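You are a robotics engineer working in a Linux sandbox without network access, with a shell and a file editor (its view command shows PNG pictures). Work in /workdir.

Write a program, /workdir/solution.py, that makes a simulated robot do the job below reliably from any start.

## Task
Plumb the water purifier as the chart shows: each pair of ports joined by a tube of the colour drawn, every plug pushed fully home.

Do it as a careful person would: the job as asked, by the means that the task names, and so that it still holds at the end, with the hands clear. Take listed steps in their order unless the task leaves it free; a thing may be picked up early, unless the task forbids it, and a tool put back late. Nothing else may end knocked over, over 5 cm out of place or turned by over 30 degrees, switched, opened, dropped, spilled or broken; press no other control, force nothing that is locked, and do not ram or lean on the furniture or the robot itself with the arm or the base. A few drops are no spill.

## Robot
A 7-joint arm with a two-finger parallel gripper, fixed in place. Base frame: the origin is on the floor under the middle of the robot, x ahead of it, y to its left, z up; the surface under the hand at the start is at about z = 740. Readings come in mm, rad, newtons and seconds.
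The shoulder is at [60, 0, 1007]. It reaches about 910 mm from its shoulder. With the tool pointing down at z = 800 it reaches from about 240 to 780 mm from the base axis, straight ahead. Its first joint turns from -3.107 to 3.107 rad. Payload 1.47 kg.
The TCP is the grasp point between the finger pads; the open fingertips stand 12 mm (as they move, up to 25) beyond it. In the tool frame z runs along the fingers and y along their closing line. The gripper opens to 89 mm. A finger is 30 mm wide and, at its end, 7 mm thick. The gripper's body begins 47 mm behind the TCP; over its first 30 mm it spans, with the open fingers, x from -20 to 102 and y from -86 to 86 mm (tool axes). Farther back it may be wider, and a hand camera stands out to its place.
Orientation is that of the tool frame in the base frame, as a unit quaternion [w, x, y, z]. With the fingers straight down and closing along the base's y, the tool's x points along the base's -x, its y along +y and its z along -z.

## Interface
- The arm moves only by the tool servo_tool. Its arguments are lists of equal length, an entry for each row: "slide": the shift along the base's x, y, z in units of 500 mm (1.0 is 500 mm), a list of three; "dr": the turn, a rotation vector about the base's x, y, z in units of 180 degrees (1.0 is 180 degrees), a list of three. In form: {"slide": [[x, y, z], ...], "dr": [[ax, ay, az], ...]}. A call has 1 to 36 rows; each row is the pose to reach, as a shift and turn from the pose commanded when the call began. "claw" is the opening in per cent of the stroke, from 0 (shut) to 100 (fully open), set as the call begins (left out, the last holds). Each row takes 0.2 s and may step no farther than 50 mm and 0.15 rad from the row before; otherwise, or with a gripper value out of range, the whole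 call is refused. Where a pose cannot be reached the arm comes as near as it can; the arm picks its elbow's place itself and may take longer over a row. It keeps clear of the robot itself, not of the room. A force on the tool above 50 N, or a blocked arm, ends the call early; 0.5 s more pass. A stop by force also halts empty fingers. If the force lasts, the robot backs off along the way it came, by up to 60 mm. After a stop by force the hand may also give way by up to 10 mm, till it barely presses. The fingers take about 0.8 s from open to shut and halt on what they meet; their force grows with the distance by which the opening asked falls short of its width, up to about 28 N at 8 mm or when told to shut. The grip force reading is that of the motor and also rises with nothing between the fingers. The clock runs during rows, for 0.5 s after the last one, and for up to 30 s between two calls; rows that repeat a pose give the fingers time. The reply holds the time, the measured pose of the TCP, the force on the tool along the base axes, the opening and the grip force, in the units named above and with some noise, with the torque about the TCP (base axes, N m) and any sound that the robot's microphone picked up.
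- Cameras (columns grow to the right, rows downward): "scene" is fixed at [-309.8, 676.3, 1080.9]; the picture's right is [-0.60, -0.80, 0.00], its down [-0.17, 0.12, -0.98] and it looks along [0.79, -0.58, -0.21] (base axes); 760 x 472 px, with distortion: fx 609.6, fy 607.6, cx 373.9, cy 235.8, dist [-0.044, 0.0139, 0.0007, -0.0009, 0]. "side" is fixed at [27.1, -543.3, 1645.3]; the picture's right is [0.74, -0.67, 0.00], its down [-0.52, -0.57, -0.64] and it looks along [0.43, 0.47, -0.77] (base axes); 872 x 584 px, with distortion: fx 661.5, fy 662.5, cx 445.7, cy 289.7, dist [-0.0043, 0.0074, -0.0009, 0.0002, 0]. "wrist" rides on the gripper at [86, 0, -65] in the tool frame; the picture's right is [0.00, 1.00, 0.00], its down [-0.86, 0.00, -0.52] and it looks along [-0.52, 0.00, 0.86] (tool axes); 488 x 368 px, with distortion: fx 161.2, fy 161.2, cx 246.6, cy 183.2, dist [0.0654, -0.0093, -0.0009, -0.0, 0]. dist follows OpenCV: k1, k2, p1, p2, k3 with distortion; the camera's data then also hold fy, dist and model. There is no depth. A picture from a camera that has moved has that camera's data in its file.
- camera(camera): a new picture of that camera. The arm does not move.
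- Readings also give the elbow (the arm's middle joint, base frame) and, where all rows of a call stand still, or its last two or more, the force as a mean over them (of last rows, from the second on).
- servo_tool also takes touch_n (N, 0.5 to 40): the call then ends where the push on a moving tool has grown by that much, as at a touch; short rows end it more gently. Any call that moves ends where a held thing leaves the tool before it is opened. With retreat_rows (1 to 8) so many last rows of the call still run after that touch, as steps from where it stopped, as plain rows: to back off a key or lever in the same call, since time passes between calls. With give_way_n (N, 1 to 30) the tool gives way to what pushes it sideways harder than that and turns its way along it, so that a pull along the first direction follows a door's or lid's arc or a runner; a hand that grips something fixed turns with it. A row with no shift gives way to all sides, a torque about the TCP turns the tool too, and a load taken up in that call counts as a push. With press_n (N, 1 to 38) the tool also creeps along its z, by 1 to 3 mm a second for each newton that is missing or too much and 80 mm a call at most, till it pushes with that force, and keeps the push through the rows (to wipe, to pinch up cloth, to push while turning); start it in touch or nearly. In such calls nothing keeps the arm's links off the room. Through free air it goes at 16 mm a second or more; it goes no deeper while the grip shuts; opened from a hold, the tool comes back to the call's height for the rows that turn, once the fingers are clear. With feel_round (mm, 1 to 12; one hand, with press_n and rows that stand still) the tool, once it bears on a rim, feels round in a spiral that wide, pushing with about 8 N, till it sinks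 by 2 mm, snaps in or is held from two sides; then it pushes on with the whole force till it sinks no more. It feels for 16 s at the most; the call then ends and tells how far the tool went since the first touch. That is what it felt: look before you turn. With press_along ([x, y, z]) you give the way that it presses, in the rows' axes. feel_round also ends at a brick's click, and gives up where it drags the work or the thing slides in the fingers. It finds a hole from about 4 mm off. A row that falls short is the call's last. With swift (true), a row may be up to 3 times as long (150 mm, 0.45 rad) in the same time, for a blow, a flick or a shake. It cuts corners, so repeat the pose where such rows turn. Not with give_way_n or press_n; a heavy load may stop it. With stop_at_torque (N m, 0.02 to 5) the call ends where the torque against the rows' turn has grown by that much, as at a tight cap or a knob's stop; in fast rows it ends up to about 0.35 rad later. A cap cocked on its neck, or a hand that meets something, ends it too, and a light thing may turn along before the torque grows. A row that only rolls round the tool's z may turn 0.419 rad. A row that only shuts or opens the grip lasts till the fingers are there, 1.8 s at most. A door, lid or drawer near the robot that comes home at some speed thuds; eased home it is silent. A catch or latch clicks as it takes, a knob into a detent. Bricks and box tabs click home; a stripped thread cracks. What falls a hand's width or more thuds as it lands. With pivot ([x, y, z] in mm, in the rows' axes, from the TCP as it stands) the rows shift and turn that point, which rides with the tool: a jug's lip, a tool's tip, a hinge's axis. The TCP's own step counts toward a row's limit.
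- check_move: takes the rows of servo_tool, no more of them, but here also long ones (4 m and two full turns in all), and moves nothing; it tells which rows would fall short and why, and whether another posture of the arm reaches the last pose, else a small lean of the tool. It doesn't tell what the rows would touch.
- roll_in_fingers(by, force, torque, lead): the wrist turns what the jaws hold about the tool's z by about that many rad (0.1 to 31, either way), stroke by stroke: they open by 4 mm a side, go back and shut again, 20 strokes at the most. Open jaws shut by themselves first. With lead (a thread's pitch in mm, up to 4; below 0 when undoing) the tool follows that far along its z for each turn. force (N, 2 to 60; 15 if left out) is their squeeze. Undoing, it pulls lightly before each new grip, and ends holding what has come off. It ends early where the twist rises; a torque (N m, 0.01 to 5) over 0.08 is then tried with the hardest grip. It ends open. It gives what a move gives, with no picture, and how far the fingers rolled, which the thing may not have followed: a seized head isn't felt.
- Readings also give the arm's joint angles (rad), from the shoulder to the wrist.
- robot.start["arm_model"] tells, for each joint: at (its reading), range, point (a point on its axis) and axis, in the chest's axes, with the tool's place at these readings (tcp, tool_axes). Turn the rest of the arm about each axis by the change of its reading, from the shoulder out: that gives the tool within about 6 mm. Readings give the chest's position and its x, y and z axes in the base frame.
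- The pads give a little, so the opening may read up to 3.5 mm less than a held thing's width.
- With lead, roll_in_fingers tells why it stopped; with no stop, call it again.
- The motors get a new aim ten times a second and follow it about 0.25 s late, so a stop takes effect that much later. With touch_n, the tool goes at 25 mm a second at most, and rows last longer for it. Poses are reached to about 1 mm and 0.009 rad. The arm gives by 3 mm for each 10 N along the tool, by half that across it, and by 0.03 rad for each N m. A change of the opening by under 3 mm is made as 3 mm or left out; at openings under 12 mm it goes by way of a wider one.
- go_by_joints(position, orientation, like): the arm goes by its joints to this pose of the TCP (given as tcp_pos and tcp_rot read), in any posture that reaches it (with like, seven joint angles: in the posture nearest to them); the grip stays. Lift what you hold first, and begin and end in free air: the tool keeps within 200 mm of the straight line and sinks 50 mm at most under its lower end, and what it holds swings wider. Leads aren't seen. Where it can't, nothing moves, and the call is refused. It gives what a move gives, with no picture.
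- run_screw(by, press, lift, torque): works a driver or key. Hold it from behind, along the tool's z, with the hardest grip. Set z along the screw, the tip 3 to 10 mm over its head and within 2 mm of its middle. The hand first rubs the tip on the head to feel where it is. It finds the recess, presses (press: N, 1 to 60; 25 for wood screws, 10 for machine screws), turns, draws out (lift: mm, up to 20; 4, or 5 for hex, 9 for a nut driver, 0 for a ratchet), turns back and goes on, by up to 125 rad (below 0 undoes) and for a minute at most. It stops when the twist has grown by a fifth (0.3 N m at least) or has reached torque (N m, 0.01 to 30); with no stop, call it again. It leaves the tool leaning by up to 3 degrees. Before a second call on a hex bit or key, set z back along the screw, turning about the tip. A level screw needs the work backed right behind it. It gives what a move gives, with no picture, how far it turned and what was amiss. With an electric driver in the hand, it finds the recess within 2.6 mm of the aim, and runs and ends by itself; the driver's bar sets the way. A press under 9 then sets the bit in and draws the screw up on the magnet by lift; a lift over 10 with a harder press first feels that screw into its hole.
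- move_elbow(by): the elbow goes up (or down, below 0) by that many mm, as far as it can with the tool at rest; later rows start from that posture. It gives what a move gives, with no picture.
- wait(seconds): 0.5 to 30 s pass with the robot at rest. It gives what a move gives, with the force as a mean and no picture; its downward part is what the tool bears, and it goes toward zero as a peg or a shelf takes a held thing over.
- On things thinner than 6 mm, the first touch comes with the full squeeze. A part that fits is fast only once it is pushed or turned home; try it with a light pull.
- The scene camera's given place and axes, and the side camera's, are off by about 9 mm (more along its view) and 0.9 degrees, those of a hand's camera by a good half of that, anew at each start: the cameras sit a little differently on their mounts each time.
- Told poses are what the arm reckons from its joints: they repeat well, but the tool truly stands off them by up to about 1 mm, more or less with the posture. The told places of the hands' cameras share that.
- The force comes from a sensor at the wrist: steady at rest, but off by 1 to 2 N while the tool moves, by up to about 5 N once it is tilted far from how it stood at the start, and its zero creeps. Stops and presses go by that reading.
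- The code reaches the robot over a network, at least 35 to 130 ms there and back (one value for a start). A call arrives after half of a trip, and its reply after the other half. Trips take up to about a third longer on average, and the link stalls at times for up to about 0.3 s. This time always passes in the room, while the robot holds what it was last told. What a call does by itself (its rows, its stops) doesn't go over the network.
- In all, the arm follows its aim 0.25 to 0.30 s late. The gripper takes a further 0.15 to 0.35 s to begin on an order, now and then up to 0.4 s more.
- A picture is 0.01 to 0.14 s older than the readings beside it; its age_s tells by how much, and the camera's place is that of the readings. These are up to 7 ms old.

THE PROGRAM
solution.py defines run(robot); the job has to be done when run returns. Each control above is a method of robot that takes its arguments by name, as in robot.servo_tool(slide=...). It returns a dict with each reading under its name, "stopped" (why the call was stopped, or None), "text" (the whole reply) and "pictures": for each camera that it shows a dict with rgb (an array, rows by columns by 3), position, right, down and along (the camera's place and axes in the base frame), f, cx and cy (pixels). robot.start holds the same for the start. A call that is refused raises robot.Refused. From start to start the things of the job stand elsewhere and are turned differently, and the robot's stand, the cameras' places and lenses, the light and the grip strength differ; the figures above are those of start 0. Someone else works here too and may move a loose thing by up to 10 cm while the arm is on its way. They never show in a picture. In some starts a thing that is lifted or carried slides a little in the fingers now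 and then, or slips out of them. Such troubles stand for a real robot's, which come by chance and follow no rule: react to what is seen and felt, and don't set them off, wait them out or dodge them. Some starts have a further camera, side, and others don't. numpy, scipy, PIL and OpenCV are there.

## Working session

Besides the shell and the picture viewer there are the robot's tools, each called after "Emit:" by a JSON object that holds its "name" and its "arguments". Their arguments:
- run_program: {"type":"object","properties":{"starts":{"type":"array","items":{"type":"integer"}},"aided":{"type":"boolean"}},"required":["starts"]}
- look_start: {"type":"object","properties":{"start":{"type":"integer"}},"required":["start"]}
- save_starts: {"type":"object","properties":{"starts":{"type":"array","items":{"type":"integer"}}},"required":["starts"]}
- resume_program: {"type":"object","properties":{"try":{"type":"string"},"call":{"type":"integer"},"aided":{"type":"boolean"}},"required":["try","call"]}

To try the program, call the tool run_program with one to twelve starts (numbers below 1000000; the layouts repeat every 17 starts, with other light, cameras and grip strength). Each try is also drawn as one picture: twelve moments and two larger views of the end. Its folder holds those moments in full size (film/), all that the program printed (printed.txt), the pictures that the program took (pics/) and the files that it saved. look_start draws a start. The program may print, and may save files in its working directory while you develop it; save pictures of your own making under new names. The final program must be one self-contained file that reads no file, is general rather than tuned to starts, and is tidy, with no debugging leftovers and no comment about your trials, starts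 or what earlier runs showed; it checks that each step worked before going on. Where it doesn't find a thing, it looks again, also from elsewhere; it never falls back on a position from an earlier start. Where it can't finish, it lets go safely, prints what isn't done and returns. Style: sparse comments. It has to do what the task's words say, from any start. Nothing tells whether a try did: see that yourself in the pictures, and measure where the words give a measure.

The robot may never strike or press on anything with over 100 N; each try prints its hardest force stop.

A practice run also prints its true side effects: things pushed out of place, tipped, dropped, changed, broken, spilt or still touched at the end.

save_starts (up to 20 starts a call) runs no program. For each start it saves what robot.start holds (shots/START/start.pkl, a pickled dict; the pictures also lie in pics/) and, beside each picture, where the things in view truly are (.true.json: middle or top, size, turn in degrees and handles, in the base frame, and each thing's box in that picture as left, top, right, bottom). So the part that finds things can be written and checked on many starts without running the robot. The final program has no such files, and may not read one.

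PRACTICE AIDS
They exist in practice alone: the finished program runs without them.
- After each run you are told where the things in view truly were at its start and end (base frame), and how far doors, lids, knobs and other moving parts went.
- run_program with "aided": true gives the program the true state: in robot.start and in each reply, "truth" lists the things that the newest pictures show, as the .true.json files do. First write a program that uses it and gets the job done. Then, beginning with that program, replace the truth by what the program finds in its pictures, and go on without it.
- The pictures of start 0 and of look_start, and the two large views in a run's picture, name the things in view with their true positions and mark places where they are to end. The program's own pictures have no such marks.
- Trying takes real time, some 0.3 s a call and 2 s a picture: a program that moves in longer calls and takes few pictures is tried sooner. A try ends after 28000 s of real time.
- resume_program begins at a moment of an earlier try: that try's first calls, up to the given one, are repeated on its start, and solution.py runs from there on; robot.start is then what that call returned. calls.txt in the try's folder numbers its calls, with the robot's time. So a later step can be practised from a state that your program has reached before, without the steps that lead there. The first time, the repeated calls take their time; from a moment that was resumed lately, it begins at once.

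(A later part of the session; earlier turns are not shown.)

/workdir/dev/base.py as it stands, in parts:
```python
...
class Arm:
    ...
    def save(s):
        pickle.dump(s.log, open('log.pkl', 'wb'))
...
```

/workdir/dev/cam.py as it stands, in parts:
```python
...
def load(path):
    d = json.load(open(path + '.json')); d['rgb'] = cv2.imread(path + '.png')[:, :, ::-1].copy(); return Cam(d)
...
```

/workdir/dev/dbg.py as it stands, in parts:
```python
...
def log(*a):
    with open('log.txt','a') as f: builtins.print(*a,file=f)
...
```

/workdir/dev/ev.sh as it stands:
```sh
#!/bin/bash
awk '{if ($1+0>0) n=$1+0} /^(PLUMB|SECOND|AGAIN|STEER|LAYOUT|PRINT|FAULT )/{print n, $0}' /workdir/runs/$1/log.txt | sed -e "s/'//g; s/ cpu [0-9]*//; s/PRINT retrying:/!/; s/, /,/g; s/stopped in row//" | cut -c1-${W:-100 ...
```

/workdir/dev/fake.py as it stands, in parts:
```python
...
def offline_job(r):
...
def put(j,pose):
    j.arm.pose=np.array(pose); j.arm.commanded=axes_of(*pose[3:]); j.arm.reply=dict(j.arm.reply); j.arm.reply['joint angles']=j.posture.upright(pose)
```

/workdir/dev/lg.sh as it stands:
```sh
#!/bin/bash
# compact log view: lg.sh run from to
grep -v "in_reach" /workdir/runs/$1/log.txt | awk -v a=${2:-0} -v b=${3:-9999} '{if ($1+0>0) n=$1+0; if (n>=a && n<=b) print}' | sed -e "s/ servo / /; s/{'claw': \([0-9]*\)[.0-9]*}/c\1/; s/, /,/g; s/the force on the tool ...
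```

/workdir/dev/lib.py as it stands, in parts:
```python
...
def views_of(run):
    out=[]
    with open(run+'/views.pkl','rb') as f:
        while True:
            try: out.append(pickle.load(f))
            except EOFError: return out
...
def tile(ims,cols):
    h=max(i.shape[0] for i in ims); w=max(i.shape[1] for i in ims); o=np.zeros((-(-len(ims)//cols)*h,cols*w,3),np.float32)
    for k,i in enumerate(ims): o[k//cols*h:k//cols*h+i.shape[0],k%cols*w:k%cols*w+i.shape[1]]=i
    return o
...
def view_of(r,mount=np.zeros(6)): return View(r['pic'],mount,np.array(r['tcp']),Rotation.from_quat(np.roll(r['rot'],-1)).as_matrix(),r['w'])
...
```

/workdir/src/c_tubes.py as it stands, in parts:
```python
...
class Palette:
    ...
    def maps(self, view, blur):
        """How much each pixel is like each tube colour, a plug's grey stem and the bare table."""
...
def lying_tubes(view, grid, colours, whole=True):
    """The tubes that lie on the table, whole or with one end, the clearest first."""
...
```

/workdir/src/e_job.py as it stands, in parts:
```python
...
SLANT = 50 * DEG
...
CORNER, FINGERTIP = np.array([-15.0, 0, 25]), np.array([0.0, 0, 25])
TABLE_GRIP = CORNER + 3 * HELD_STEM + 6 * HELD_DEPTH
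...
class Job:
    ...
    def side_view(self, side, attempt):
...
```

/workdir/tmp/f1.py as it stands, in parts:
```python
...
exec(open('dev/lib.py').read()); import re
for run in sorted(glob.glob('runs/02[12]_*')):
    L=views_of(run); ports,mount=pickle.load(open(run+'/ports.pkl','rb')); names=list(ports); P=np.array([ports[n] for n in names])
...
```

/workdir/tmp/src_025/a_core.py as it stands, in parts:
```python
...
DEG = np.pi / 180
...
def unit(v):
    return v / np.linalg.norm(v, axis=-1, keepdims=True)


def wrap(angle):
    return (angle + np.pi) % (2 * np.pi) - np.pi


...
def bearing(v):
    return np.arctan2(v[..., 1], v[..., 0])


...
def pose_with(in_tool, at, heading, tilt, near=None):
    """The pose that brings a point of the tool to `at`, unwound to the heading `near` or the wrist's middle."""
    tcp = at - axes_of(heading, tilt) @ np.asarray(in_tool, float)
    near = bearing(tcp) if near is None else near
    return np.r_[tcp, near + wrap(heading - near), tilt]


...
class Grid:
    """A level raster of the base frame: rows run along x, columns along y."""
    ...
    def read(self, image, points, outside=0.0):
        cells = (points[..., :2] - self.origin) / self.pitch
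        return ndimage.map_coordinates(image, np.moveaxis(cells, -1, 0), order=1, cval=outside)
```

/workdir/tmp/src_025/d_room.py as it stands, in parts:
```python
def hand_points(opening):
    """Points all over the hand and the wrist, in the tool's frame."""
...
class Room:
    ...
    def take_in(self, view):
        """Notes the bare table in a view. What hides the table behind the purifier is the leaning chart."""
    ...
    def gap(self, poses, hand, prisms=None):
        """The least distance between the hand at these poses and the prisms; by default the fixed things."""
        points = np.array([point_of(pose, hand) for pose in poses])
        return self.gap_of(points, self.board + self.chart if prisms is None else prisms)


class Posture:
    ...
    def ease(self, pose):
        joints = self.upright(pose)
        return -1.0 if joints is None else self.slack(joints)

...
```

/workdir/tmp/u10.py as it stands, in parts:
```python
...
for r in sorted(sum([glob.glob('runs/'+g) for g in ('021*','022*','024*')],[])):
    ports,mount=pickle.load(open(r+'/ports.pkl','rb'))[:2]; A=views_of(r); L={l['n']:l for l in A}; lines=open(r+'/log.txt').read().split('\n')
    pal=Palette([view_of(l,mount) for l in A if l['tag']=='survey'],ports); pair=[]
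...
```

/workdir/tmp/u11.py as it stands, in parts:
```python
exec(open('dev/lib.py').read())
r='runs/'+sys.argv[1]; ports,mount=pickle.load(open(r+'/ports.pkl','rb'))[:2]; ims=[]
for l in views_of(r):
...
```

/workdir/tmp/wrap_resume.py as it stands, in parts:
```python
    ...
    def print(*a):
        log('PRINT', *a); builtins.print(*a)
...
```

```bash
cd /workdir && cat > tmp/v1.py <<'E'
exec(open('/workdir/dev/fake.py').read())
r='runs/035_start108'
j,L,V=offline_job(r)
S=[l for l in L if l['tag']=='view_side']
print([(l['n']) for l in S])
print({k:np.round(v).tolist() for k,v in j.ports.items()})
ims=[]
for l in [S[0],S[2],S[3],S[5]]:
    v=view_of(l,j.arm.mount); ims.append(cv2.resize(v.rgb,None,fx=1.5,fy=1.5))
save('tmp/o.png',tile(ims,2))
E
python tmp/v1.py
```

```text
[25, 134, 244, 308, 319, 329, 332, 349, 365, 416, 485, 503, 568, 612, 622, 633, 645, 648, 659, 662, 673, 676, 687, 690, 693, 705, 708]
{'SUPPLY': [335.0, 354.0, 807.0], 'PUMP IN': [401.0, 352.0, 807.0], 'PUMP OUT': [505.0, 349.0, 807.0], 'FAUCET': [571.0, 347.0, 807.0], 'SEDIMENT IN': [346.0, 286.0, 807.0], 'CARBON OUT': [416.0, 284.0, 807.0], 'MEMBRANE IN': [486.0, 281.0, 807.0], 'TASTE OUT': [556.0, 279.0, 807.0], 'SEDIMENT OUT': [339.0, 42.0, 807.0], 'CARBON IN': [409.0, 40.0, 807.0], 'MEMBRANE OUT': [478.0, 38.0, 807.0], 'TASTE IN': [548.0, 35.0, 807.0], 'DRAIN': [336.0, -31.0, 807.0], 'RESTRICTOR OUT': [419.0, -34.0, 807.0], 'WASTE': [477.0, -8.0, 807.0], 'RESTRICTOR IN': [553.0, -38.0, 807.0]}
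```

View /workdir/tmp/o.png

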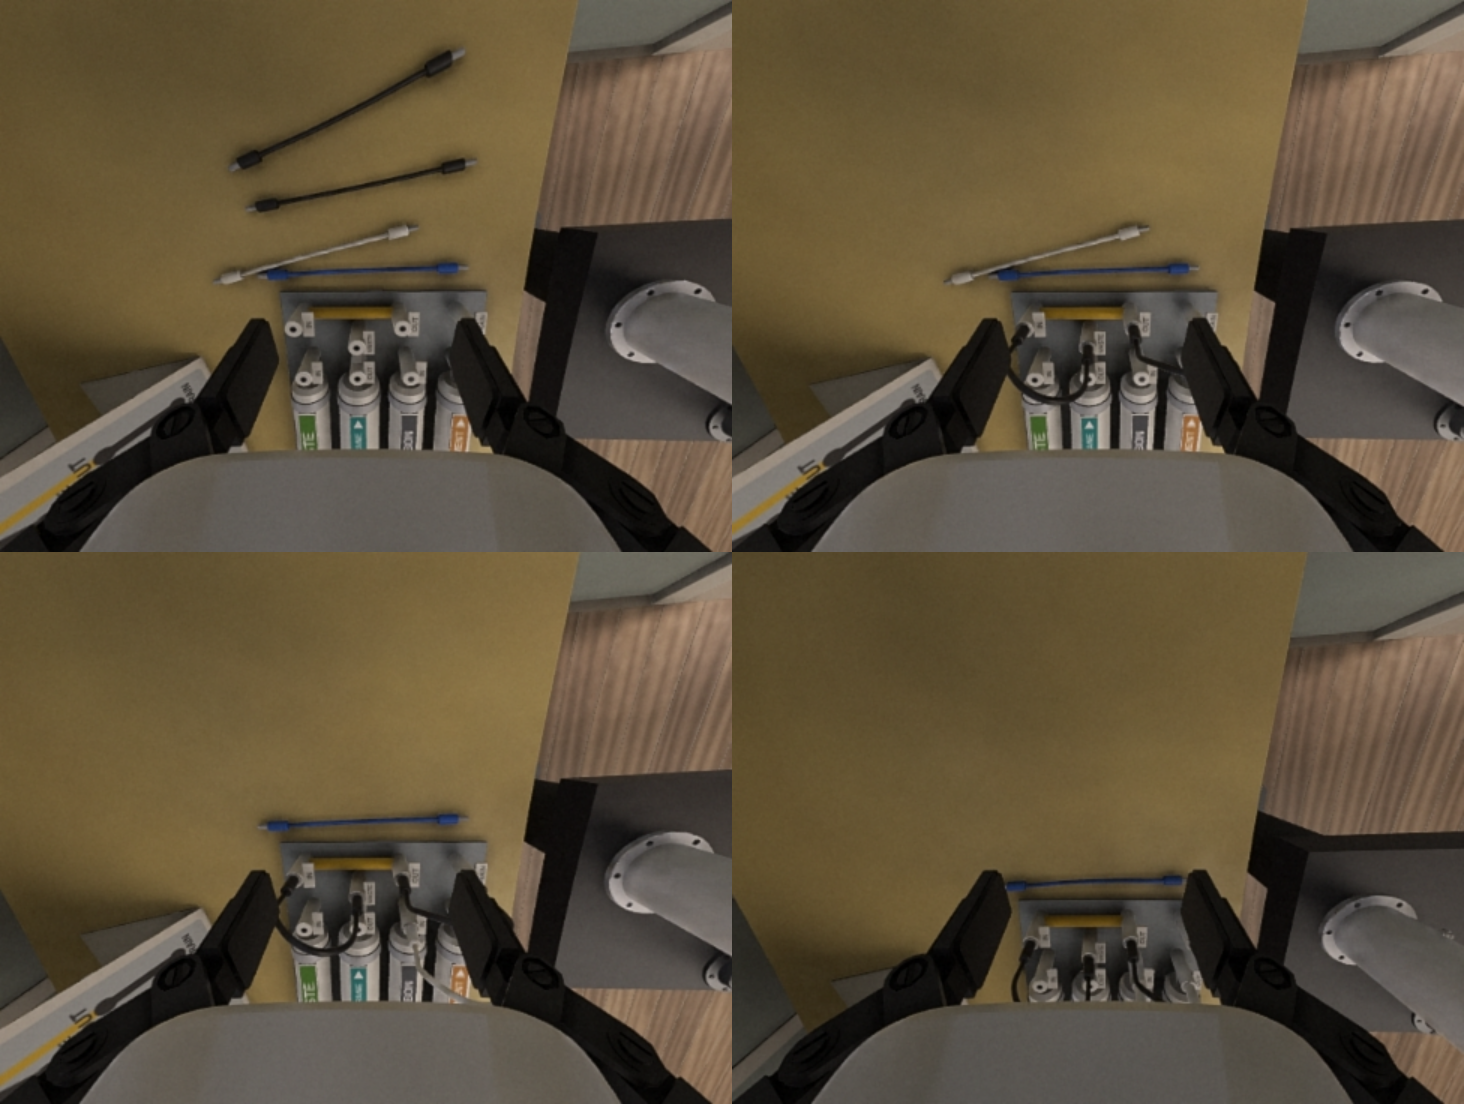

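```bash
cd /workdir && cat > tmp/v2.py <<'E'
exec(open('/workdir/dev/fake.py').read())
r='runs/035_start108'
j,L,V=offline_job(r)
S=[l for l in L if l['tag']=='view_side']
l=S[3]
v=view_of(l,j.arm.mount); v.maps=j.palette.maps(v,0.3)
for s in S[:4]:
    w=view_of(s,j.arm.mount); w.maps=j.palette.maps(w,0.3); j.room.take_in(w)
spot,pose=j.side_view(-1,0); put(j,pose)
T=lying_tubes(v,Grid(np.r_[spot[:2],j.room.table+7],330,260,1.5),{2})
tube=T[0]; print(tube.plugs,tube.stems)
for c,s in zip(tube.plugs,tube.stems):
    for askew,opening in ((0,30),(0,21),(10,27),(-10,27),(20,31),(-20,31)):
        pose=pose_with(TABLE_GRIP,c,bearing(s)+askew*DEG,SLANT)
        print(np.round(c),askew,opening,round(j.room.gap([pose],hand_points(opening)),1),round(j.posture.ease(pose),2))
for end, back, opening in itertools.product((0, 1), (15, 60, 80, 110, 145), (30, 22)):
    line = tube.line[::-1] if end else tube.line
    k = round(back / 2)
    spot, way = np.r_[line[k, :2], j.room.table + 1.2], unit(line[k - 4] - line[k + 4])
    for flip in (0, np.pi):
        pose = pose_with(FINGERTIP, spot, bearing(way) + flip, 0)
        print(end,back,opening,round(flip),round(j.room.gap([pose], hand_points(opening)),1),round(j.posture.ease(pose),2))
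E
python tmp/v2.py; W=220 dev/lg.sh 035_start108 349 356
```

```text
[[351.17 -92.06 747.3 ]
 [585.14 -89.72 747.3 ]] [[-1.    0.   -0.  ]
 [ 1.    0.03  0.  ]]
[351. -92. 747.] 0 30 0.0 -1.0
[351. -92. 747.] 0 21 0.0 -1.0
[351. -92. 747.] 10 27 0.0 -1.0
[351. -92. 747.] -10 27 0.0 -1.0
[351. -92. 747.] 20 31 0.0 0.04
[351. -92. 747.] -20 31 2.0 -1.0
[585. -90. 747.] 0 30 0.0 0.57
[585. -90. 747.] 0 21 0.0 0.57
[585. -90. 747.] 10 27 0.0 0.23
[585. -90. 747.] -10 27 0.0 0.54
[585. -90. 747.] 20 31 0.0 0.35
[585. -90. 747.] -20 31 0.0 0.55
0 15 30 0 0.2 0.15
0 15 30 3 0.2 0.2
0 15 22 0 0.2 0.15
0 15 22 3 0.2 0.2
0 60 30 0 0.0 0.1
0 60 30 3 0.0 0.35
0 60 22 0 0.0 0.1
0 60 22 3 0.0 0.35
0 80 30 0 0.0 0.08
0 80 30 3 0.0 0.41
0 80 22 0 0.0 0.08
0 80 22 3 0.0 0.41
0 110 30 0 0.0 0.08
0 110 30 3 0.0 0.52
0 110 22 0 0.2 0.08
0 110 22 3 0.2 0.52
0 145 30 0 0.0 0.08
0 145 30 3 0.0 0.63
0 145 22 0 0.2 0.08
0 145 22 3 0.2 0.63
1 15 30 0 0.0 1.14
1 15 30 3 0.0 0.03
1 15 22 0 2.0 1.14
1 15 22 3 2.0 0.03
1 60 30 0 0.0 0.96
1 60 30 3 0.0 0.04
1 60 22 0 0.0 0.96
1 60 22 3 0.0 0.04
1 80 30 0 0.0 0.88
1 80 30 3 0.0 0.04
1 80 22 0 0.0 0.88
1 80 22 3 0.0 0.04
1 110 30 0 0.0 0.77
1 110 30 3 0.0 0.05
1 110 22 0 0.0 0.77
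1 110 22 3 0.0 0.05
1 145 30 0 0.0 0.64
1 145 30 3 0.0 0.08
1 145 22 0 0.2 0.64
1 145 22 3 0.2 0.08
349 view_side pic
CHOOSE blue(0.0) cpu 24
LAYOUT blue [[583.0,-90.0],[349.0,-92.0]] cpu 24
350 go 13 c56 t 499.5 [380.7,-91.5,817.2] F [0.1,-1.9,0.6] w 49.5 q [-0.23,-0.17,-0.05,2.72,-0.0,0.6,2.86]
351 lay_out pic
352 go 2 {claw: 33.78378378378378,touch_n: 12} t 501.3 [382.0,-92.2,790.8] F [0.9,0.4,4.5] w 29.7 q [-0.23,-0.08,-0.05,2.73,0.0,0.49,2.85]
353 close_on 5 {touch_n: 5} t 503.0 [382.8,-91.9,776.1] F [0.6,0.7,6.3] w 30.0 q [-0.23,-0.02,-0.04,2.73,-0.0,0.43,2.86] stopped in row 5: touch
PRINT retrying: the fingers met something on the way down
354 recover 1 c36 t 504.8 [383.1,-91.5,777.7] F [0.8,0.6,4.7] w 32.7 q [-0.23,-0.03,-0.04,2.73,0.0,0.44,2.86]
355 recover 1  t 505.6 [362.0,-92.2,788.9] F [2.3,-0.1,1.0] w 32.7 q [-0.24,-0.13,-0.05,2.79,-0.02,0.48,2.85]
356 rise 5  t 507.1 [360.8,-92.6,973.0] F [0.7,0.4,-0.4] w 32.7 q [-0.27,-0.55,-0.02,2.52,-0.02,1.16,2.85]
```

```bash
cd /workdir && dev/ev.sh 035_start111 | head -70; python - <<'E'
exec(open('/workdir/dev/lib.py').read())
L=views_of('runs/035_start108')
for l in (L[0],L[5],L[9],L[10]):
    print(l['n'],[(t['name'],np.round(t.get('middle',t.get('top'))).tolist()) for t in l['truth'] if 'blue' in t['name']] if isinstance(l['truth'],list) else type(l['truth']))
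E
```

```text
24 PLUMB (black,DRAIN,RESTRICTOR OUT) cost 0 at [ 635. -415.  747.] grip -3 heading 92
65 SECOND (black,DRAIN,RESTRICTOR OUT)
123 PLUMB (white,SEDIMENT OUT,CARBON IN) cost 3 at [ 702. -318.  747.] grip -1 heading 92
200 SECOND (white,SEDIMENT OUT,CARBON IN)
251 PLUMB (black,WASTE,RESTRICTOR IN) cost 5 at [ 702. -482.  747.] grip 7 heading 77
294 SECOND (black,WASTE,RESTRICTOR IN)
349 PLUMB (blue,MEMBRANE OUT,TASTE IN) cost 1 at [ 730. -367.  747.] grip 3 heading 92
396 SECOND (blue,MEMBRANE OUT,TASTE IN)
454 PLUMB (blue,TASTE OUT,FAUCET) cost 18 at [713. 346. 747.] grip -33 heading -88
476 SECOND (blue,TASTE OUT,FAUCET)
523 PLUMB (white,CARBON OUT,PUMP IN) cost 1 at [719. 318. 747.] grip 12 heading -88
545 SECOND (white,CARBON OUT,PUMP IN)
573 PLUMB (white,MEMBRANE IN,PUMP OUT) cost 17 at [601. 354. 747.] grip 120 heading -88
596 SECOND (white,MEMBRANE IN,PUMP OUT)
607 STEER MEMBRANE IN 148
611 ! the tubes free end had swung out of reach
618 SECOND (white,MEMBRANE IN,PUMP OUT)
628 STEER MEMBRANE IN -72
632 ! the tubes free end had swung out of reach
639 SECOND (white,MEMBRANE IN,PUMP OUT)
649 STEER MEMBRANE IN -88
653 ! the tubes free end had swung out of reach
660 SECOND (white,MEMBRANE IN,PUMP OUT)
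675 ! no way to bend the tube to its second port
683 SECOND (white,MEMBRANE IN,PUMP OUT)
693 STEER MEMBRANE IN -78
697 STEER MEMBRANE IN -98
701 ! the tubes free end was not found
708 SECOND (white,MEMBRANE IN,PUMP OUT)
718 STEER MEMBRANE IN 161
722 ! the tubes free end had swung out of reach
732 PLUMB (red,SEDIMENT IN,SUPPLY) cost 8 at [762. 272. 747.] grip 9 heading -83
754 SECOND (red,SEDIMENT IN,SUPPLY)
781 SECOND (white,MEMBRANE IN,PUMP OUT)
790 STEER MEMBRANE IN -78
794 STEER MEMBRANE IN -98
798 ! the tubes free end was not found
805 SECOND (white,MEMBRANE IN,PUMP OUT)
815 STEER MEMBRANE IN -96
819 ! the tubes free end had swung out of reach
826 SECOND (white,MEMBRANE IN,PUMP OUT)
836 STEER MEMBRANE IN -99
840 ! the tubes free end had swung out of reach
847 SECOND (white,MEMBRANE IN,PUMP OUT)
857 STEER MEMBRANE IN -78
861 STEER MEMBRANE IN -98
865 ! the tubes free end was not found
872 SECOND (white,MEMBRANE IN,PUMP OUT)
882 STEER MEMBRANE IN -98
886 ! the tubes free end had swung out of reach
893 PRINT not done: the white tube from MEMBRANE IN to PUMP OUTAttributeError: 'NoneType' object has no attribute 'rint'

The above exception was the direct cause of the following exception:

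Traceback (most recent call last):
  File "<stdin>", line 4, in <module>
TypeError: loop of ufunc does not support argument 0 of type NoneType which has no callable rint method
```

```bash
cd /workdir && cat > tmp/v3.py <<'E'
exec(open('/workdir/dev/fake.py').read())
L=views_of('runs/035_start108'); print(L[0]['truth'][3] if L[0]['truth'] else None)
r='runs/035_start111'
j,L,V=offline_job(r)
print({k:np.round(v).tolist() for k,v in j.ports.items() if k in('MEMBRANE IN','PUMP OUT','FAUCET','TASTE OUT','CARBON OUT','PUMP IN')})
S=[l for l in L if 573<=l['n']<=680]
print([(l['n'],l['tag']) for l in S])
ims=[]
for l in S[:16]:
    v=view_of(l,j.arm.mount); im=v.rgb[:270].copy(); cv2.putText(im,'%d %s'%(l['n'],l['tag']),(5,15),0,.5,(255,255,0)); ims.append(im)
save('tmp/o.png',tile(ims,4))
E
python tmp/v3.py; W=150 dev/lg.sh 035_start111 573 612 | cut -c1-150
```

```text
{'name': 'white tube', 'centre': [534.0, -117.0, 745.0], 'corners': [[637.0, -92.0, 747.0], [431.0, -140.0, 747.0], [431.0, -140.0, 747.0], [637.0, -92.0, 747.0]], 'top_z': 747.0}
{'PUMP IN': [496.0, 146.0, 807.0], 'PUMP OUT': [600.0, 151.0, 807.0], 'FAUCET': [666.0, 153.0, 807.0], 'CARBON OUT': [516.0, 79.0, 807.0], 'MEMBRANE IN': [586.0, 82.0, 807.0], 'TASTE OUT': [656.0, 85.0, 807.0]}
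[(573, 'view_side'), (575, 'find_again'), (582, 'sight'), (599, 'find_free_end'), (601, 'find_free_end'), (605, 'find_free_end'), (607, 'find_free_end'), (615, 'inspect'), (618, 'inspect'), (621, 'find_free_end'), (623, 'find_free_end'), (626, 'find_free_end'), (628, 'find_free_end'), (636, 'inspect'), (639, 'inspect'), (642, 'find_free_end'), (644, 'find_free_end'), (647, 'find_free_end'), (649, 'find_free_end'), (657, 'inspect'), (660, 'inspect'), (663, 'find_free_end'), (665, 'find_free_end'), (668, 'find_free_end'), (670, 'find_free_end'), (673, 'second_plug'), (675, 'second_plug'), (680, 'inspect')]
573 view_side pic
CHOOSE red(1.0) white(0.0) cpu 28
PLUMB (white,MEMBRANE IN,PUMP OUT) cost 17 at [601. 354. 747.] grip 120 heading -88 cpu 28
574 go 9 c33 t 821.4 [628.9,307.6,818.9] F [-1.1,-0.8,0.1] w 30.4 q [0.08,1.02,0.26,1.11,0.63,1.36,-2.09]
575 find_again pic
    lying_plug [600.44,354.74,746.81] [-0.49,0.87,0.0] 1.37
577 go 4 {claw: 33.78378378378378,touch_n: 12} t 824.2 [606.5,344.1,790.1] F [-1.2,-1.1,0.0] w 30.4 q [0.15,1.01,0.24,1.22,0.69,1.24,-2.11]
578 close_on 4 {touch_n: 5} t 825.6 [607.4,344.0,768.1] F [-1.2,-0.8,0.2] w 30.4 q [0.15,1.05,0.25,1.2,0.68,1.22,-2.13]
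579 close_on 1 c0 t 827.0 [607.4,344.0,768.3] F [-1.2,-0.8,0.2] w 13.7 q [0.15,1.05,0.25,1.2,0.68,1.22,-2.13]
580 go 27  t 833.0 [562.2,163.5,1000.6] F [-1.2,-0.5,-0.2] w 13.7 q [0.54,0.45,-0.44,1.36,0.37,1.66,0.55]
581 go 14  t 836.4 [587.3,60.7,862.1] F [-1.2,-1.1,0.1] w 13.7 q [0.33,0.49,-0.55,1.85,0.98,1.29,0.83]
582 sight pic
    hole_beside [585.3,81.97,806.14] 0.7099999785423279
    held_plug [-7.83,0.2,24.21]
583 go 1  t 837.3 [587.0,60.5,852.5] F [-1.1,-0.9,0.0] w 13.7 q [0.31,0.52,-0.54,1.85,1.0,1.29,0.8]
584 tap 8 {touch_n: 4} t 839.4 [587.1,61.3,842.2] F [-1.0,-0.4,0.1] w 13.7 q [0.31,0.53,-0.53,1.86,1.02,1.27,0.79] stopped in row 8: touch
    tap 5.2
585 press_in 8 {press_n: 20,give_way_n: 2} t 841.6 [587.5,60.4,835.5] F [-3.6,-0.9,18.7] w 13.7 q [0.27,0.56,-0.51,1.83,1.04,1.31,0.76]
586 press_in 4 {press_n: 1.5,give_way_n: 2} t 843.0 [587.1,61.4,835.9] F [0.4,-0.3,2.9] w 13.7 q [0.29,0.55,-0.52,1.85,1.03,1.28,0.77]
587 press_in 3  t 844.2 [587.0,61.5,836.0] F [3.2,-0.2,-3.1] w 13.7 q [0.29,0.55,-0.52,1.86,1.03,1.28,0.78]
588 push_home 1 c29 t 845.8 [585.8,61.7,836.9] F [-1.3,-0.8,-0.3] w 25.6 q [0.29,0.55,-0.52,1.85,1.03,1.29,0.77]
589 push_home 5  t 847.4 [586.5,70.2,864.8] F [-1.4,-0.8,-0.1] w 25.6 q [0.57,0.4,-0.62,1.92,0.69,1.03,1.11]
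590 push_home 1 c0 t 848.8 [586.4,70.6,864.9] F [-1.2,-0.5,-0.2] w 4.8 q [0.57,0.4,-0.62,1.92,0.69,1.03,1.11]
591 push_home 7 {press_n: 22,give_way_n: 1} t 850.8 [588.9,69.9,860.1] F [-3.2,-0.9,20.8] w 4.8 q [0.54,0.42,-0.6,1.92,0.72,1.03,1.07]
592 push_home 4 {press_n: 31,give_way_n: 1} t 852.2 [588.5,69.1,857.8] F [-3.2,-1.0,28.0] w 4.8 q [0.52,0.43,-0.59,1.91,0.75,1.05,1.05]
593 push_home 6 {press_n: 38,give_way_n: 1} t 854.0 [587.7,68.0,853.1] F [-2.1,-1.3,36.3] w 4.8 q [0.48,0.44,-0.57,1.91,0.79,1.07,1.0] heard: snap
594 push_home 5 {press_n: 3,give_way_n: 1} t 855.5 [585.2,68.9,857.0] F [2.0,-0.9,5.5] w 4.8 q [0.48,0.43,-0.57,1.9,0.78,1.09,1.02]
595 finish_plug 1 c33 t 857.8 [582.1,69.7,852.3] F [-1.2,-0.7,-0.2] w 30.0 q [0.48,0.43,-0.57,1.92,0.78,1.08,1.01]
596 finish_plug 1  t 858.7 [583.1,37.5,874.9] F [-1.2,-0.7,0.0] w 30.0 q [0.44,0.39,-0.6,1.9,0.74,1.12,0.99]
SECOND (white,MEMBRANE IN,PUMP OUT) cpu 28
597 go 16 c100 t 862.6 [584.1,105.8,1019.7] F [-1.1,-0.9,-0.2] w 88.8 q [0.41,0.12,-0.29,1.78,0.22,1.17,-1.15]
598 go 4 c100 t 864.0 [584.2,116.2,1027.2] F [-1.2,-0.7,-0.2] w 88.8 q [0.34,0.18,-0.26,1.68,0.34,1.3,-1.63]
599 find_free_end pic
    standing_tube [450.18,178.36,847.86] [-0.57,0.24,-0.79] 1.75
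600 go 5 c100 t 866.1 [579.3,243.7,985.2] F [-1.2,-0.8,0.0] w 88.8 q [0.69,0.42,-0.24,1.44,-0.06,1.36,-1.14]
601 find_free_end pic
    standing_tube [639.14,-89.2,855.29] [0.0,-0.85,-0.52] 1.59
602 go 14 c100 t 869.8 [585.5,74.2,1021.8] F [-1.3,-0.5,-0.1] w 88.8 q [0.82,0.16,-0.64,1.76,-0.13,1.2,1.34]
603 go 4 c100 t 871.2 [587.0,47.3,1027.2] F [-1.2,-0.7,0.0] w 88.8 q [0.8,0.25,-0.68,1.64,-0.13,1.34,1.7]
604 repose go_by 0  t 872.8 [586.7,48.1,1027.7] F [-1.3,-0.6,0.0] w 88.8 q [0.22,0.2,-0.01,1.63,-0.28,1.36,1.8]
605 find_free_end pic
    standing_tube [465.86,155.62,807.74] [-0.27,0.2,-0.94] 2.06
606 go 10 c100 t 875.8 [641.2,84.3,994.4] F [-1.0,-0.7,-0.1] w 88.8 q [0.05,0.25,0.12,1.7,-0.05,1.01,0.14]
607 find_free_end pic
    standing_tube [422.08,129.6,858.18] [-0.67,0.57,-0.48] 1.42
STEER MEMBRANE IN 148 cpu 30
608 go 6 c0 t 878.5 [495.8,76.2,969.2] F [-1.2,-0.5,0.0] w 0.0 q [0.04,-0.09,0.13,2.14,0.02,1.09,0.02]
609 steer 14 {touch_n: 5} t 885.8 [521.4,143.5,886.7] F [-2.6,-3.6,-2.2] w 0.0 q [0.12,0.14,0.19,2.11,-0.04,0.89,0.19] stopped in row 9: touch
610 steer 15  t 889.3 [520.7,143.6,887.7] F [-2.7,-3.6,-2.6] w 0.0 q [0.12,0.14,0.19,2.11,-0.04,0.89,0.19]
611 rise 2  t 891.1 [520.8,144.6,973.4] F [-1.1,-0.7,-0.3] w 0.0 q [0.12,0.04,0.19,1.98,-0.01,1.12,0.17]
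PRINT retrying: the tubes free end had swung out of reach
612 recover 1 c36 t 893.2 [521.8,145.0,974.1] F [-0.9,-0.7,-0.2] w 32.0 q [0.12,0.04,0.19,1.97,-0.01,1.13,0.17]
```

View /workdir/tmp/o.png

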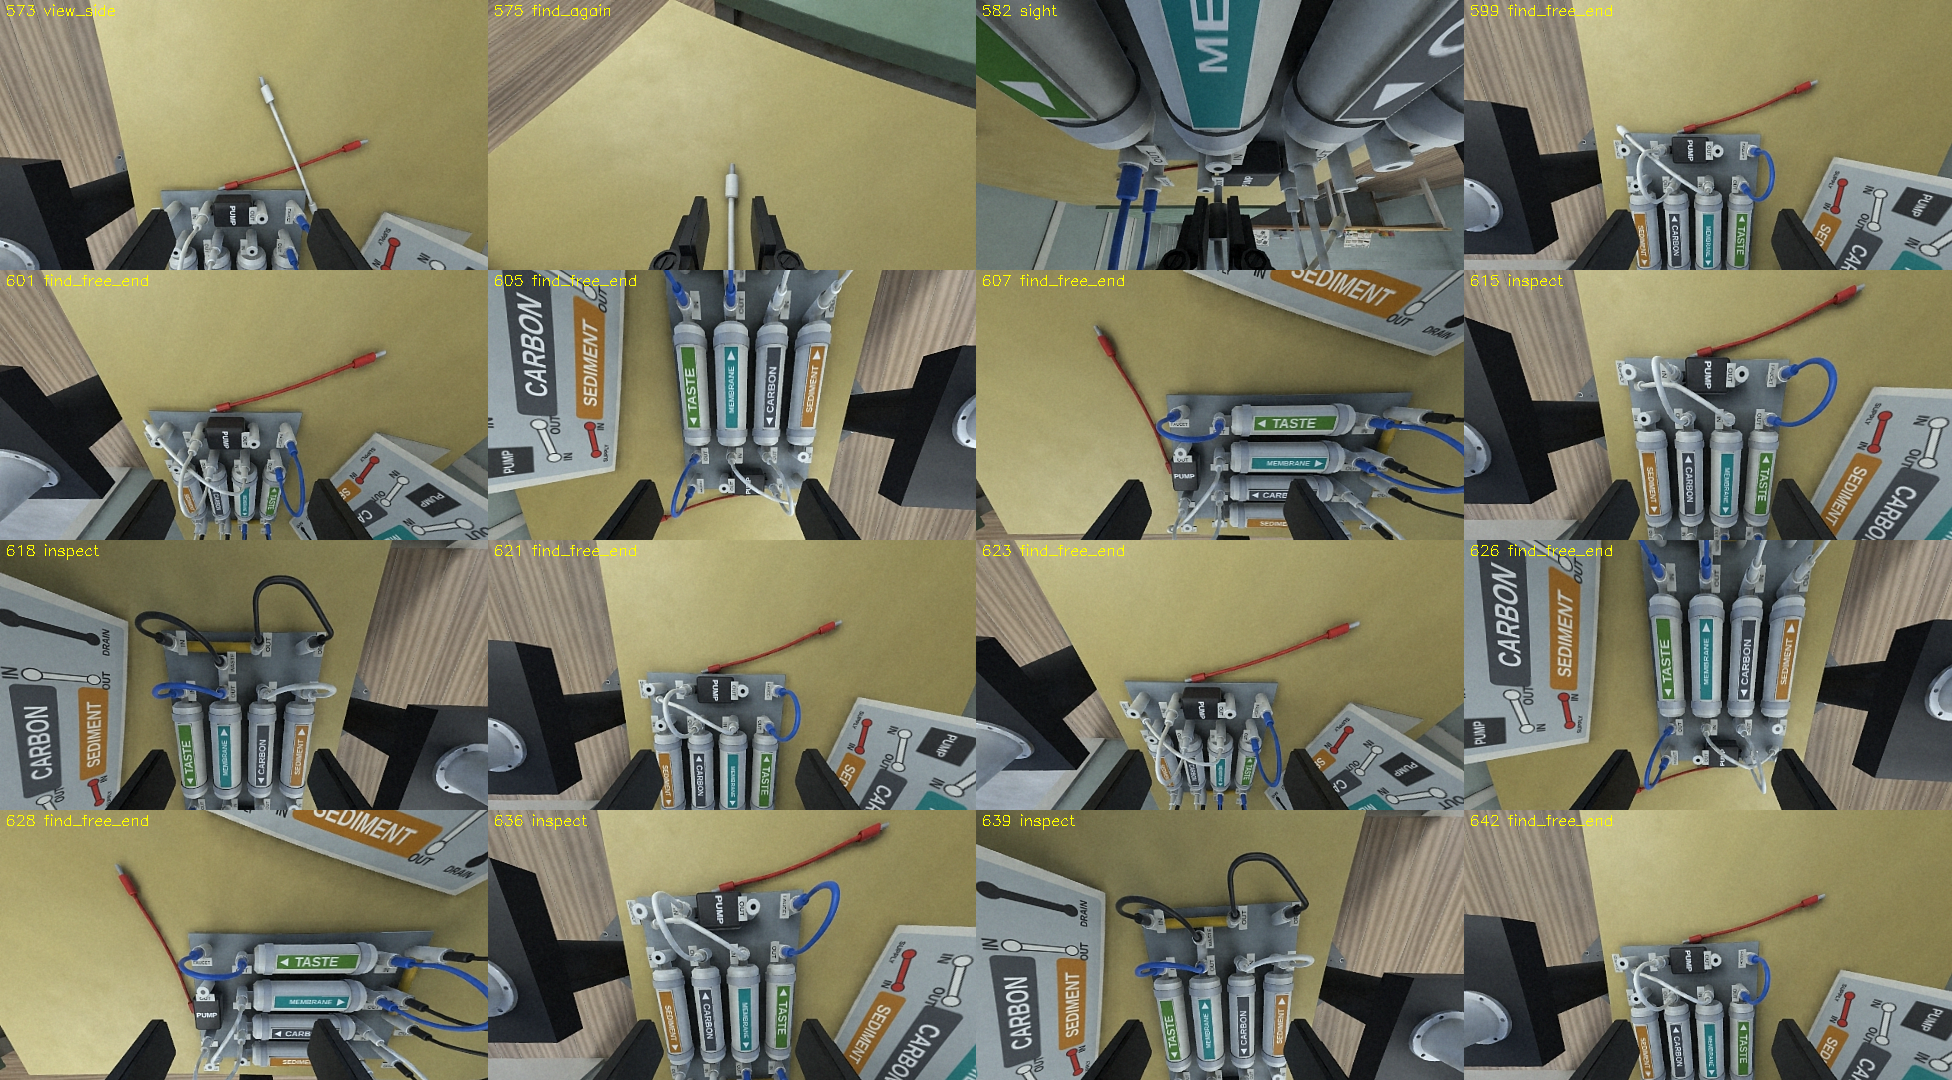

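```bash
cd /workdir && cat > tmp/v4.py <<'E'
exec(open('/workdir/dev/fake.py').read())
r='runs/035_start111'
j,L,V=offline_job(r)
for l in L:
    if l['n'] in (582,599,605,615,621,642,663,673,708,781,872):
        print(l['n'],[(t['name'][:7],t['centre'],t.get('top_z')) for t in l['truth'] if 'white' in t['name'] and t['centre'][1]>50])
ims=[]
for n,box in ((599,(120,90,300,230)),(601,(120,110,300,250)),(615,(120,50,300,190)),(673,(140,60,410,270)),(675,(140,60,410,270)),(872,(120,50,300,190))):
    l=[l for l in L if l['n']==n][0]
    v=view_of(l,j.arm.mount); ims.append(cv2.resize(v.rgb[box[1]:box[3],box[0]:box[2]],(540,420),interpolation=cv2.INTER_CUBIC))
save('tmp/o.png',tile(ims,3))
E
python tmp/v4.py
```

```text
582 [('white t', [505.0, 115.0, 879.0], 918.0), ('white t', [496.0, 149.0, 812.0], None), ('white t', [516.0, 81.0, 812.0], None), ('white t', [523.0, 121.0, 888.0], 910.0), ('white t', [586.0, 82.0, 842.0], None), ('white t', [430.0, 171.0, 842.0], None)]
599 [('white t', [505.0, 115.0, 879.0], 918.0), ('white t', [496.0, 149.0, 812.0], None), ('white t', [516.0, 81.0, 812.0], None), ('white t', [524.0, 125.0, 858.0], 880.0), ('white t', [586.0, 84.0, 812.0], None), ('white t', [434.0, 179.0, 811.0], None)]
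605 [('white t', [505.0, 115.0, 879.0], 918.0), ('white t', [496.0, 149.0, 812.0], None), ('white t', [516.0, 81.0, 812.0], None), ('white t', [524.0, 125.0, 858.0], 880.0), ('white t', [586.0, 84.0, 812.0], None), ('white t', [434.0, 179.0, 811.0], None)]
615 [('white t', [508.0, 120.0, 879.0], 920.0), ('white t', [498.0, 150.0, 812.0], None), ('white t', [518.0, 82.0, 812.0], None), ('white t', [524.0, 114.0, 854.0], 880.0), ('white t', [587.0, 85.0, 812.0], None), ('white t', [438.0, 129.0, 788.0], None)]
621 [('white t', [508.0, 120.0, 879.0], 920.0), ('white t', [498.0, 150.0, 812.0], None), ('white t', [518.0, 82.0, 812.0], None), ('white t', [524.0, 114.0, 854.0], 880.0), ('white t', [587.0, 85.0, 812.0], None), ('white t', [438.0, 129.0, 788.0], None)]
642 [('white t', [490.0, 122.0, 879.0], 920.0), ('white t', [480.0, 152.0, 812.0], None), ('white t', [502.0, 86.0, 812.0], None), ('white t', [507.0, 119.0, 852.0], 880.0), ('white t', [571.0, 92.0, 812.0], None), ('white t', [425.0, 131.0, 784.0], None)]
663 [('white t', [493.0, 125.0, 879.0], 920.0), ('white t', [482.0, 154.0, 812.0], None), ('white t', [504.0, 87.0, 812.0], None), ('white t', [510.0, 123.0, 864.0], 888.0), ('white t', [573.0, 93.0, 812.0], None), ('white t', [414.0, 140.0, 815.0], None)]
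673 [('white t', [493.0, 125.0, 879.0], 920.0), ('white t', [482.0, 154.0, 812.0], None), ('white t', [504.0, 87.0, 812.0], None), ('white t', [510.0, 123.0, 864.0], 888.0), ('white t', [573.0, 93.0, 812.0], None), ('white t', [414.0, 140.0, 815.0], None)]
708 [('white t', [471.0, 130.0, 879.0], 920.0), ('white t', [459.0, 156.0, 812.0], None), ('white t', [485.0, 91.0, 812.0], None), ('white t', [489.0, 128.0, 863.0], 886.0), ('white t', [554.0, 100.0, 812.0], None), ('white t', [393.0, 138.0, 815.0], None)]
872 [('white t', [467.0, 162.0, 872.0], 896.0), ('white t', [441.0, 181.0, 813.0], None), ('white t', [469.0, 117.0, 812.0], None), ('white t', [479.0, 158.0, 839.0], 870.0), ('white t', [538.0, 129.0, 812.0], None), ('white t', [398.0, 158.0, 766.0], None)]
```

View /workdir/tmp/o.png

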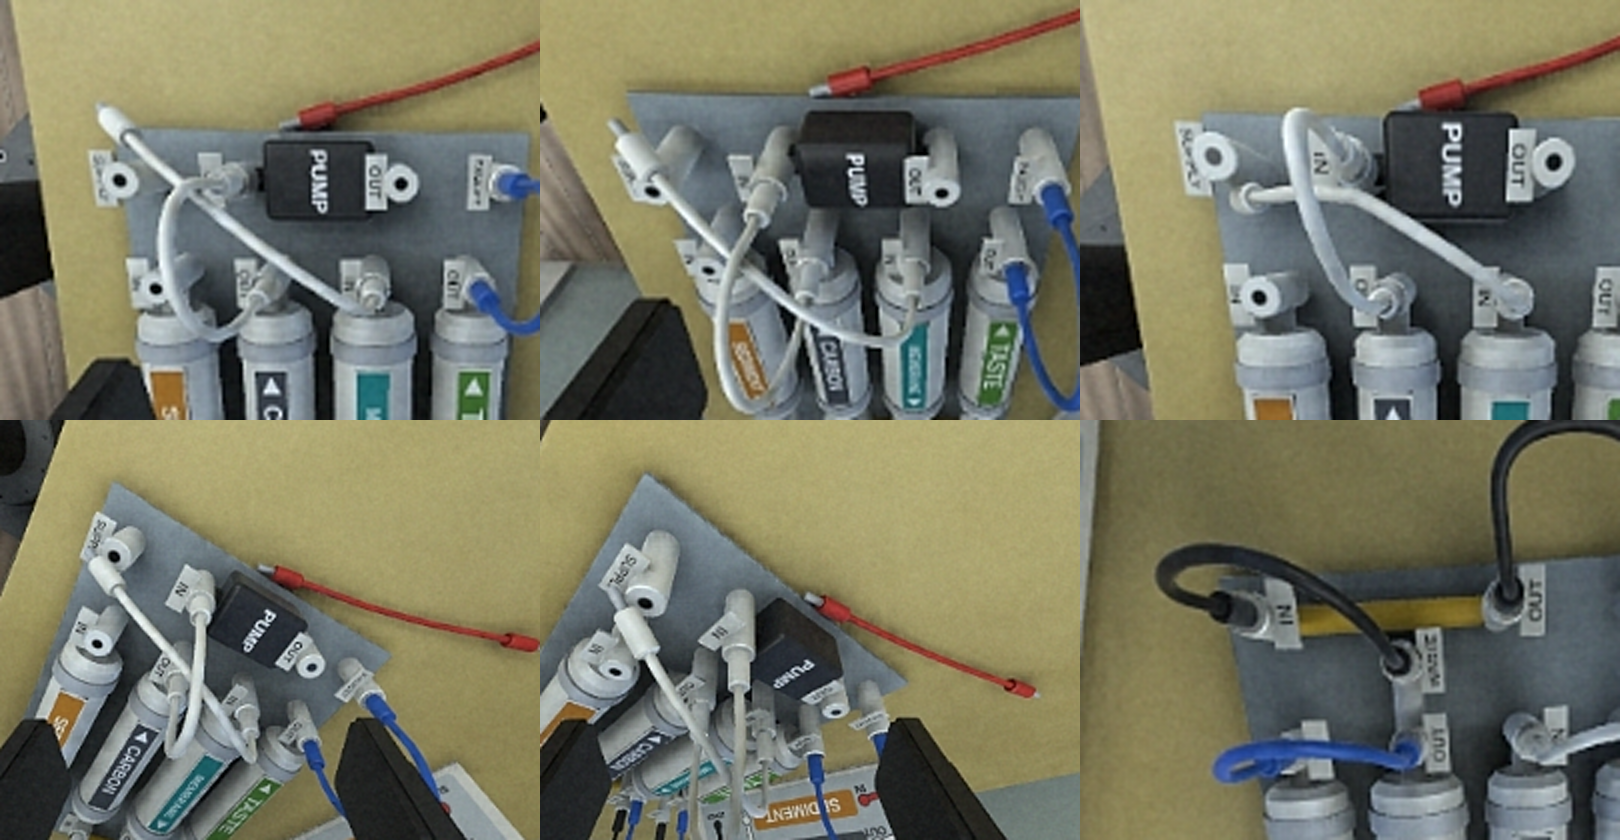

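```bash
cd /workdir && cat > tmp/v5.py <<'E'
exec(open('/workdir/dev/lib.py').read())
import re
rows=[]; S=collections.Counter()
for r in sorted(glob.glob('runs/02[12]_*')+glob.glob('runs/035_*')):
    ports=pickle.load(open(r+'/ports.pkl','rb'))[0]
    cur=None
    for l in open(r+'/log.txt'):
        m=re.match(r"PLUMB \('(\w+)', '([A-Z ]+)', '([A-Z ]+)'\) cost (\d+) at \[(.*)\] grip (\S+) heading (\S+)",l)
        if m: cur=m
        if l.startswith('PRINT retrying'): S[re.sub(r'\d+','N',l[16:60].strip())]+=1; cur=None
        m=re.match(r"\s+standing_tube \[(.*?)\] \[(.*?)\] (\S+)",l)
        if m and cur:
            c=np.array(eval(m[1])); g,h=float(cur[6]),float(cur[7]); p=ports[cur[2]]
            hh=bearing(p)/DEG+wrap(h*DEG-bearing(p))/DEG
            rows.append((r[5:8]+'_'+r.split('start')[1],cur[1],cur[2],round(hh-g),round(wrap(bearing(p-c)-h*DEG)/DEG),float(m[3]),round(c[2]-p[2]))); cur=None
A=np.array([(x[3],x[4]) for x in rows])
for lo,hi in ((-400,-200),(-200,-130),(-130,-100),(-100,-60),(-60,60),(60,100),(100,130),(130,200),(200,400)):
    k=(A[:,0]>=lo)&(A[:,0]<hi)
    if k.any(): print(lo,hi,k.sum(),np.percentile(A[k,1],[0,25,50,75,100]))
print([x for x in rows if abs(x[3])>130 or abs(x[4])>35])
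print(S.most_common())
E
python tmp/v5.py; grep -c feel_for_mouth runs/035_*/log.txt; grep -h "feel_for_mouth" runs/035_*/log.txt | tr -d '\n' | sed 's/ *feel_for_mouth//g'; echo; grep -h "left the tool" runs/0{18,19,21,22,35}_*/log.txt | grep -v PRINT | sed 's/F \[.*stopped/ stopped/' | cut -c1-75
```

```text
-400 -200 7 [-1.  1.  4.  6. 53.]
-200 -130 1 [21. 21. 21. 21. 21.]
-130 -100 5 [0. 1. 3. 4. 8.]
-100 -60 67 [-13.   -0.5   1.    2.   10. ]
-60 60 5 [-22. -18.  -5.   1.   4.]
60 100 61 [-17.  -3.  -2.  -1.   7.]
100 130 13 [-29.  -5.  -2.   0.   1.]
[('021_60', 'white', 'CARBON OUT', -188, 21, 2.3, 73), ('021_60', 'white', 'MEMBRANE IN', -256, -1, 2.74, 79), ('021_63', 'red', 'SEDIMENT IN', -275, 6, 3.28, 69), ('022_57', 'red', 'SEDIMENT IN', -288, -1, 3.25, 70), ('022_64', 'red', 'SEDIMENT IN', -265, 4, 3.34, 64), ('035_108', 'red', 'SEDIMENT IN', -288, 3, 3.3, 68), ('035_111', 'white', 'MEMBRANE IN', -208, 53, 1.75, 41), ('035_114', 'red', 'SEDIMENT IN', -275, 6, 3.31, 67)]
[('a tube cannot be reached', 9), ('the fingers closed to N mm', 7), ("the tube's free end had swung out of reach", 7), ('a move ended early: stopped in row N: the he', 5), ('the free plug was not seen clearly', 3), ("the tube's free end was not found", 3), ('the arm cannot follow the way to the port', 2), ('a move ended early: None', 1), ('a move ended early: stopped in row N: the h', 1), ('the fingers met something on the way down', 1), ('the tube is no longer where it lay', 1), ('no way to bend the tube to its second port', 1)]
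runs/035_start104/log.txt:4
runs/035_start106/log.txt:8
runs/035_start107/log.txt:4
runs/035_start108/log.txt:7
runs/035_start111/log.txt:10
runs/035_start112/log.txt:6
runs/035_start113/log.txt:4
runs/035_start114/log.txt:7
 -4.5 -1.3 0.7 -1.6 1.1 1.8 1.2 1.3 1.9 2.1 -2.3 -1.8 -3.3 -1.6 0.7 1.5 0.7 1.0 1.0 1.6 0.0 -2.3 0.0 2.2 3.8 None 0.9 2.3 2.3 3.6 3.5 3.5 2.3 -3.5 -3.5 -1.9 -2.3 None -0.6 -2.3 -4.4 -3.1 -2.3 0.4 -2.3 -1.2 -2.3 -3.5 -4.5 -2.3
345 go servo 27  t 505.8 [374.3, 229.8, 852.8]  stopped in row 6: the held 
458 go servo 27  t 685.6 [383.7, 314.7, 846.1]  stopped in row 5: the held 
364 go servo 27  t 571.4 [686.6, 353.0, 854.4]  stopped in row 6: the held 
135 go servo 26  t 219.4 [549.6, -166.3, 843.9]  stopped in row 4: the held
283 go servo 26  t 467.6 [584.6, 480.6, 878.8]  stopped in row 7: the held 
298 go servo 26  t 454.1 [502.2, 466.0, 872.1]  stopped in row 6: the held 
443 go servo 27  t 672.8 [395.8, 351.8, 1000.4]  stopped in row 19: the hel
339 go servo 26  t 479.4 [525.6, 452.0, 888.2]  stopped in row 8: the held 
492 go servo 26  t 716.2 [550.0, 445.3, 847.7]  stopped in row 4: the held 
```

```bash
cd /workdir && cat > tmp/v6.py <<'E'
exec(open('/workdir/dev/lib.py').read())
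for r in sorted(glob.glob('runs/02[12]_*')+glob.glob('runs/035_*')):
    L=views_of(r); s=int(r.split('start')[1])%17
    seen=[]; out=[]
    for l in L:
        if not l['truth'] or l['n']>26: continue
        cur=[(t['name'],np.array(t['centre'])) for t in l['truth'] if t['name'].endswith('tube') or 'plug' not in t['name']]
        for n,c in cur:
            if not any(n==m and np.linalg.norm(c-d)<12 for m,d in seen):
                if sum(n==m for m,d in seen)>={'white tube':3,'blue tube':2,'black tube':2}.get(n,1): out.append((l['n'],n,c.tolist()))
                seen.append((n,c))
    print(r[5:],s,out)
print({t['name'] for t in L[0]['truth']})
E
python tmp/v6.py; dev/ev.sh 035_start104 | sed -n 6,30p
```

```text
021_start55 4 []
021_start56 5 []
021_start60 9 []
021_start63 12 []
022_start53 2 []
022_start57 6 []
022_start61 10 []
022_start62 11 []
022_start64 13 []
022_start65 14 []
022_start66 15 []
022_start67 16 []
035_start104 2 []
035_start106 4 []
035_start107 5 []
035_start108 6 []
035_start111 9 []
035_start112 10 []
035_start113 11 []
035_start114 12 []
{'white tube', 'red tube', 'blue tube', 'blue tube plug', 'red tube plug', 'white tube plug'}
183 SECOND (blue,MEMBRANE OUT,TASTE IN)
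213 PLUMB (white,SEDIMENT OUT,CARBON IN) cost 6 at [ 530. -134.  747.] grip 7 heading 95
234 SECOND (white,SEDIMENT OUT,CARBON IN)
291 PLUMB (white,CARBON OUT,PUMP IN) cost 0 at [533. 478. 747.] grip 2 heading -85
298 ! a move ended early:  6: the held thing left the tool; the commanded pose is now the measured o
309 PLUMB (red,SEDIMENT IN,SUPPLY) cost 3 at [523. 423. 747.] grip 1 heading -70
331 SECOND (red,SEDIMENT IN,SUPPLY)
386 PLUMB (white,MEMBRANE IN,PUMP OUT) cost 0 at [546. 471. 747.] grip 0 heading -85
408 SECOND (white,MEMBRANE IN,PUMP OUT)
436 PLUMB (white,CARBON OUT,PUMP IN) cost 4 at [592. 519. 747.] grip -13 heading -85
443 ! a move ended early:  19: the held thing left the tool; the commanded pose is now the measured 
454 PLUMB (white,CARBON OUT,PUMP IN) cost 14 at [434. 426. 747.] grip -71 heading -85
477 SECOND (white,CARBON OUT,PUMP IN)
506 PLUMB (blue,TASTE OUT,FAUCET) cost 0 at [544. 596. 747.] grip 13 heading -85
527 SECOND (blue,TASTE OUT,FAUCET)
```

```bash
cd /workdir && cat > tmp/v7.py <<'E'
exec(open('/workdir/dev/lib.py').read())
import json
for s in (108,57):
    r=glob.glob(f'runs/0*_start{s}')[0]; L=views_of(r)
    for l in (L[0],L[9]): print(s,l['n'],[(t['name'][:2],t['centre'][:2]) for t in l['truth'] if t['name'].endswith('tube')])
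for f in sorted(glob.glob('shots/6/pics/*.true.json')):
    T=json.load(open(f)); T=T if isinstance(T,list) else T.get('things',T)
    print(f[-22:],[(t['name'][:2],t['centre'][:2]) for t in T if t['name'].endswith('tube')])
E
python tmp/v7.py; ls shots | tr '\n' ' '
```

```text
108 3 [('re', [442.0, 421.0]), ('wh', [534.0, -117.0]), ('wh', [435.0, 463.0]), ('wh', [481.0, 517.0]), ('bl', [469.0, -91.0]), ('bl', [412.0, 607.0])]
108 21 [('re', [442.0, 421.0]), ('wh', [534.0, -117.0]), ('wh', [435.0, 463.0]), ('wh', [481.0, 517.0]), ('bl', [469.0, -91.0]), ('bl', [412.0, 607.0])]
57 3 [('re', [442.0, 421.0]), ('wh', [534.0, -117.0]), ('wh', [435.0, 463.0]), ('wh', [481.0, 517.0]), ('bl', [469.0, -91.0]), ('bl', [412.0, 607.0])]
57 23 [('re', [442.0, 421.0]), ('wh', [534.0, -117.0]), ('wh', [435.0, 463.0]), ('wh', [481.0, 517.0]), ('bl', [469.0, -91.0]), ('bl', [412.0, 607.0])]
cs/000_scene.true.json [('re', [442.0, 421.0]), ('wh', [534.0, -117.0]), ('wh', [435.0, 463.0]), ('wh', [481.0, 517.0]), ('bl', [469.0, -91.0]), ('bl', [412.0, 607.0])]
ics/000_side.true.json [('re', [442.0, 421.0]), ('wh', [534.0, -117.0]), ('wh', [435.0, 463.0]), ('wh', [481.0, 517.0]), ('bl', [469.0, -91.0]), ('bl', [412.0, 607.0])]
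cs/000_wrist.true.json [('re', [442.0, 421.0]), ('wh', [534.0, -117.0]), ('wh', [435.0, 463.0]), ('wh', [481.0, 517.0]), ('bl', [469.0, -91.0]), ('bl', [412.0, 607.0])]
0 1 10 11 12 13 14 15 16 2 3 4 5 6 7 8 9 
```

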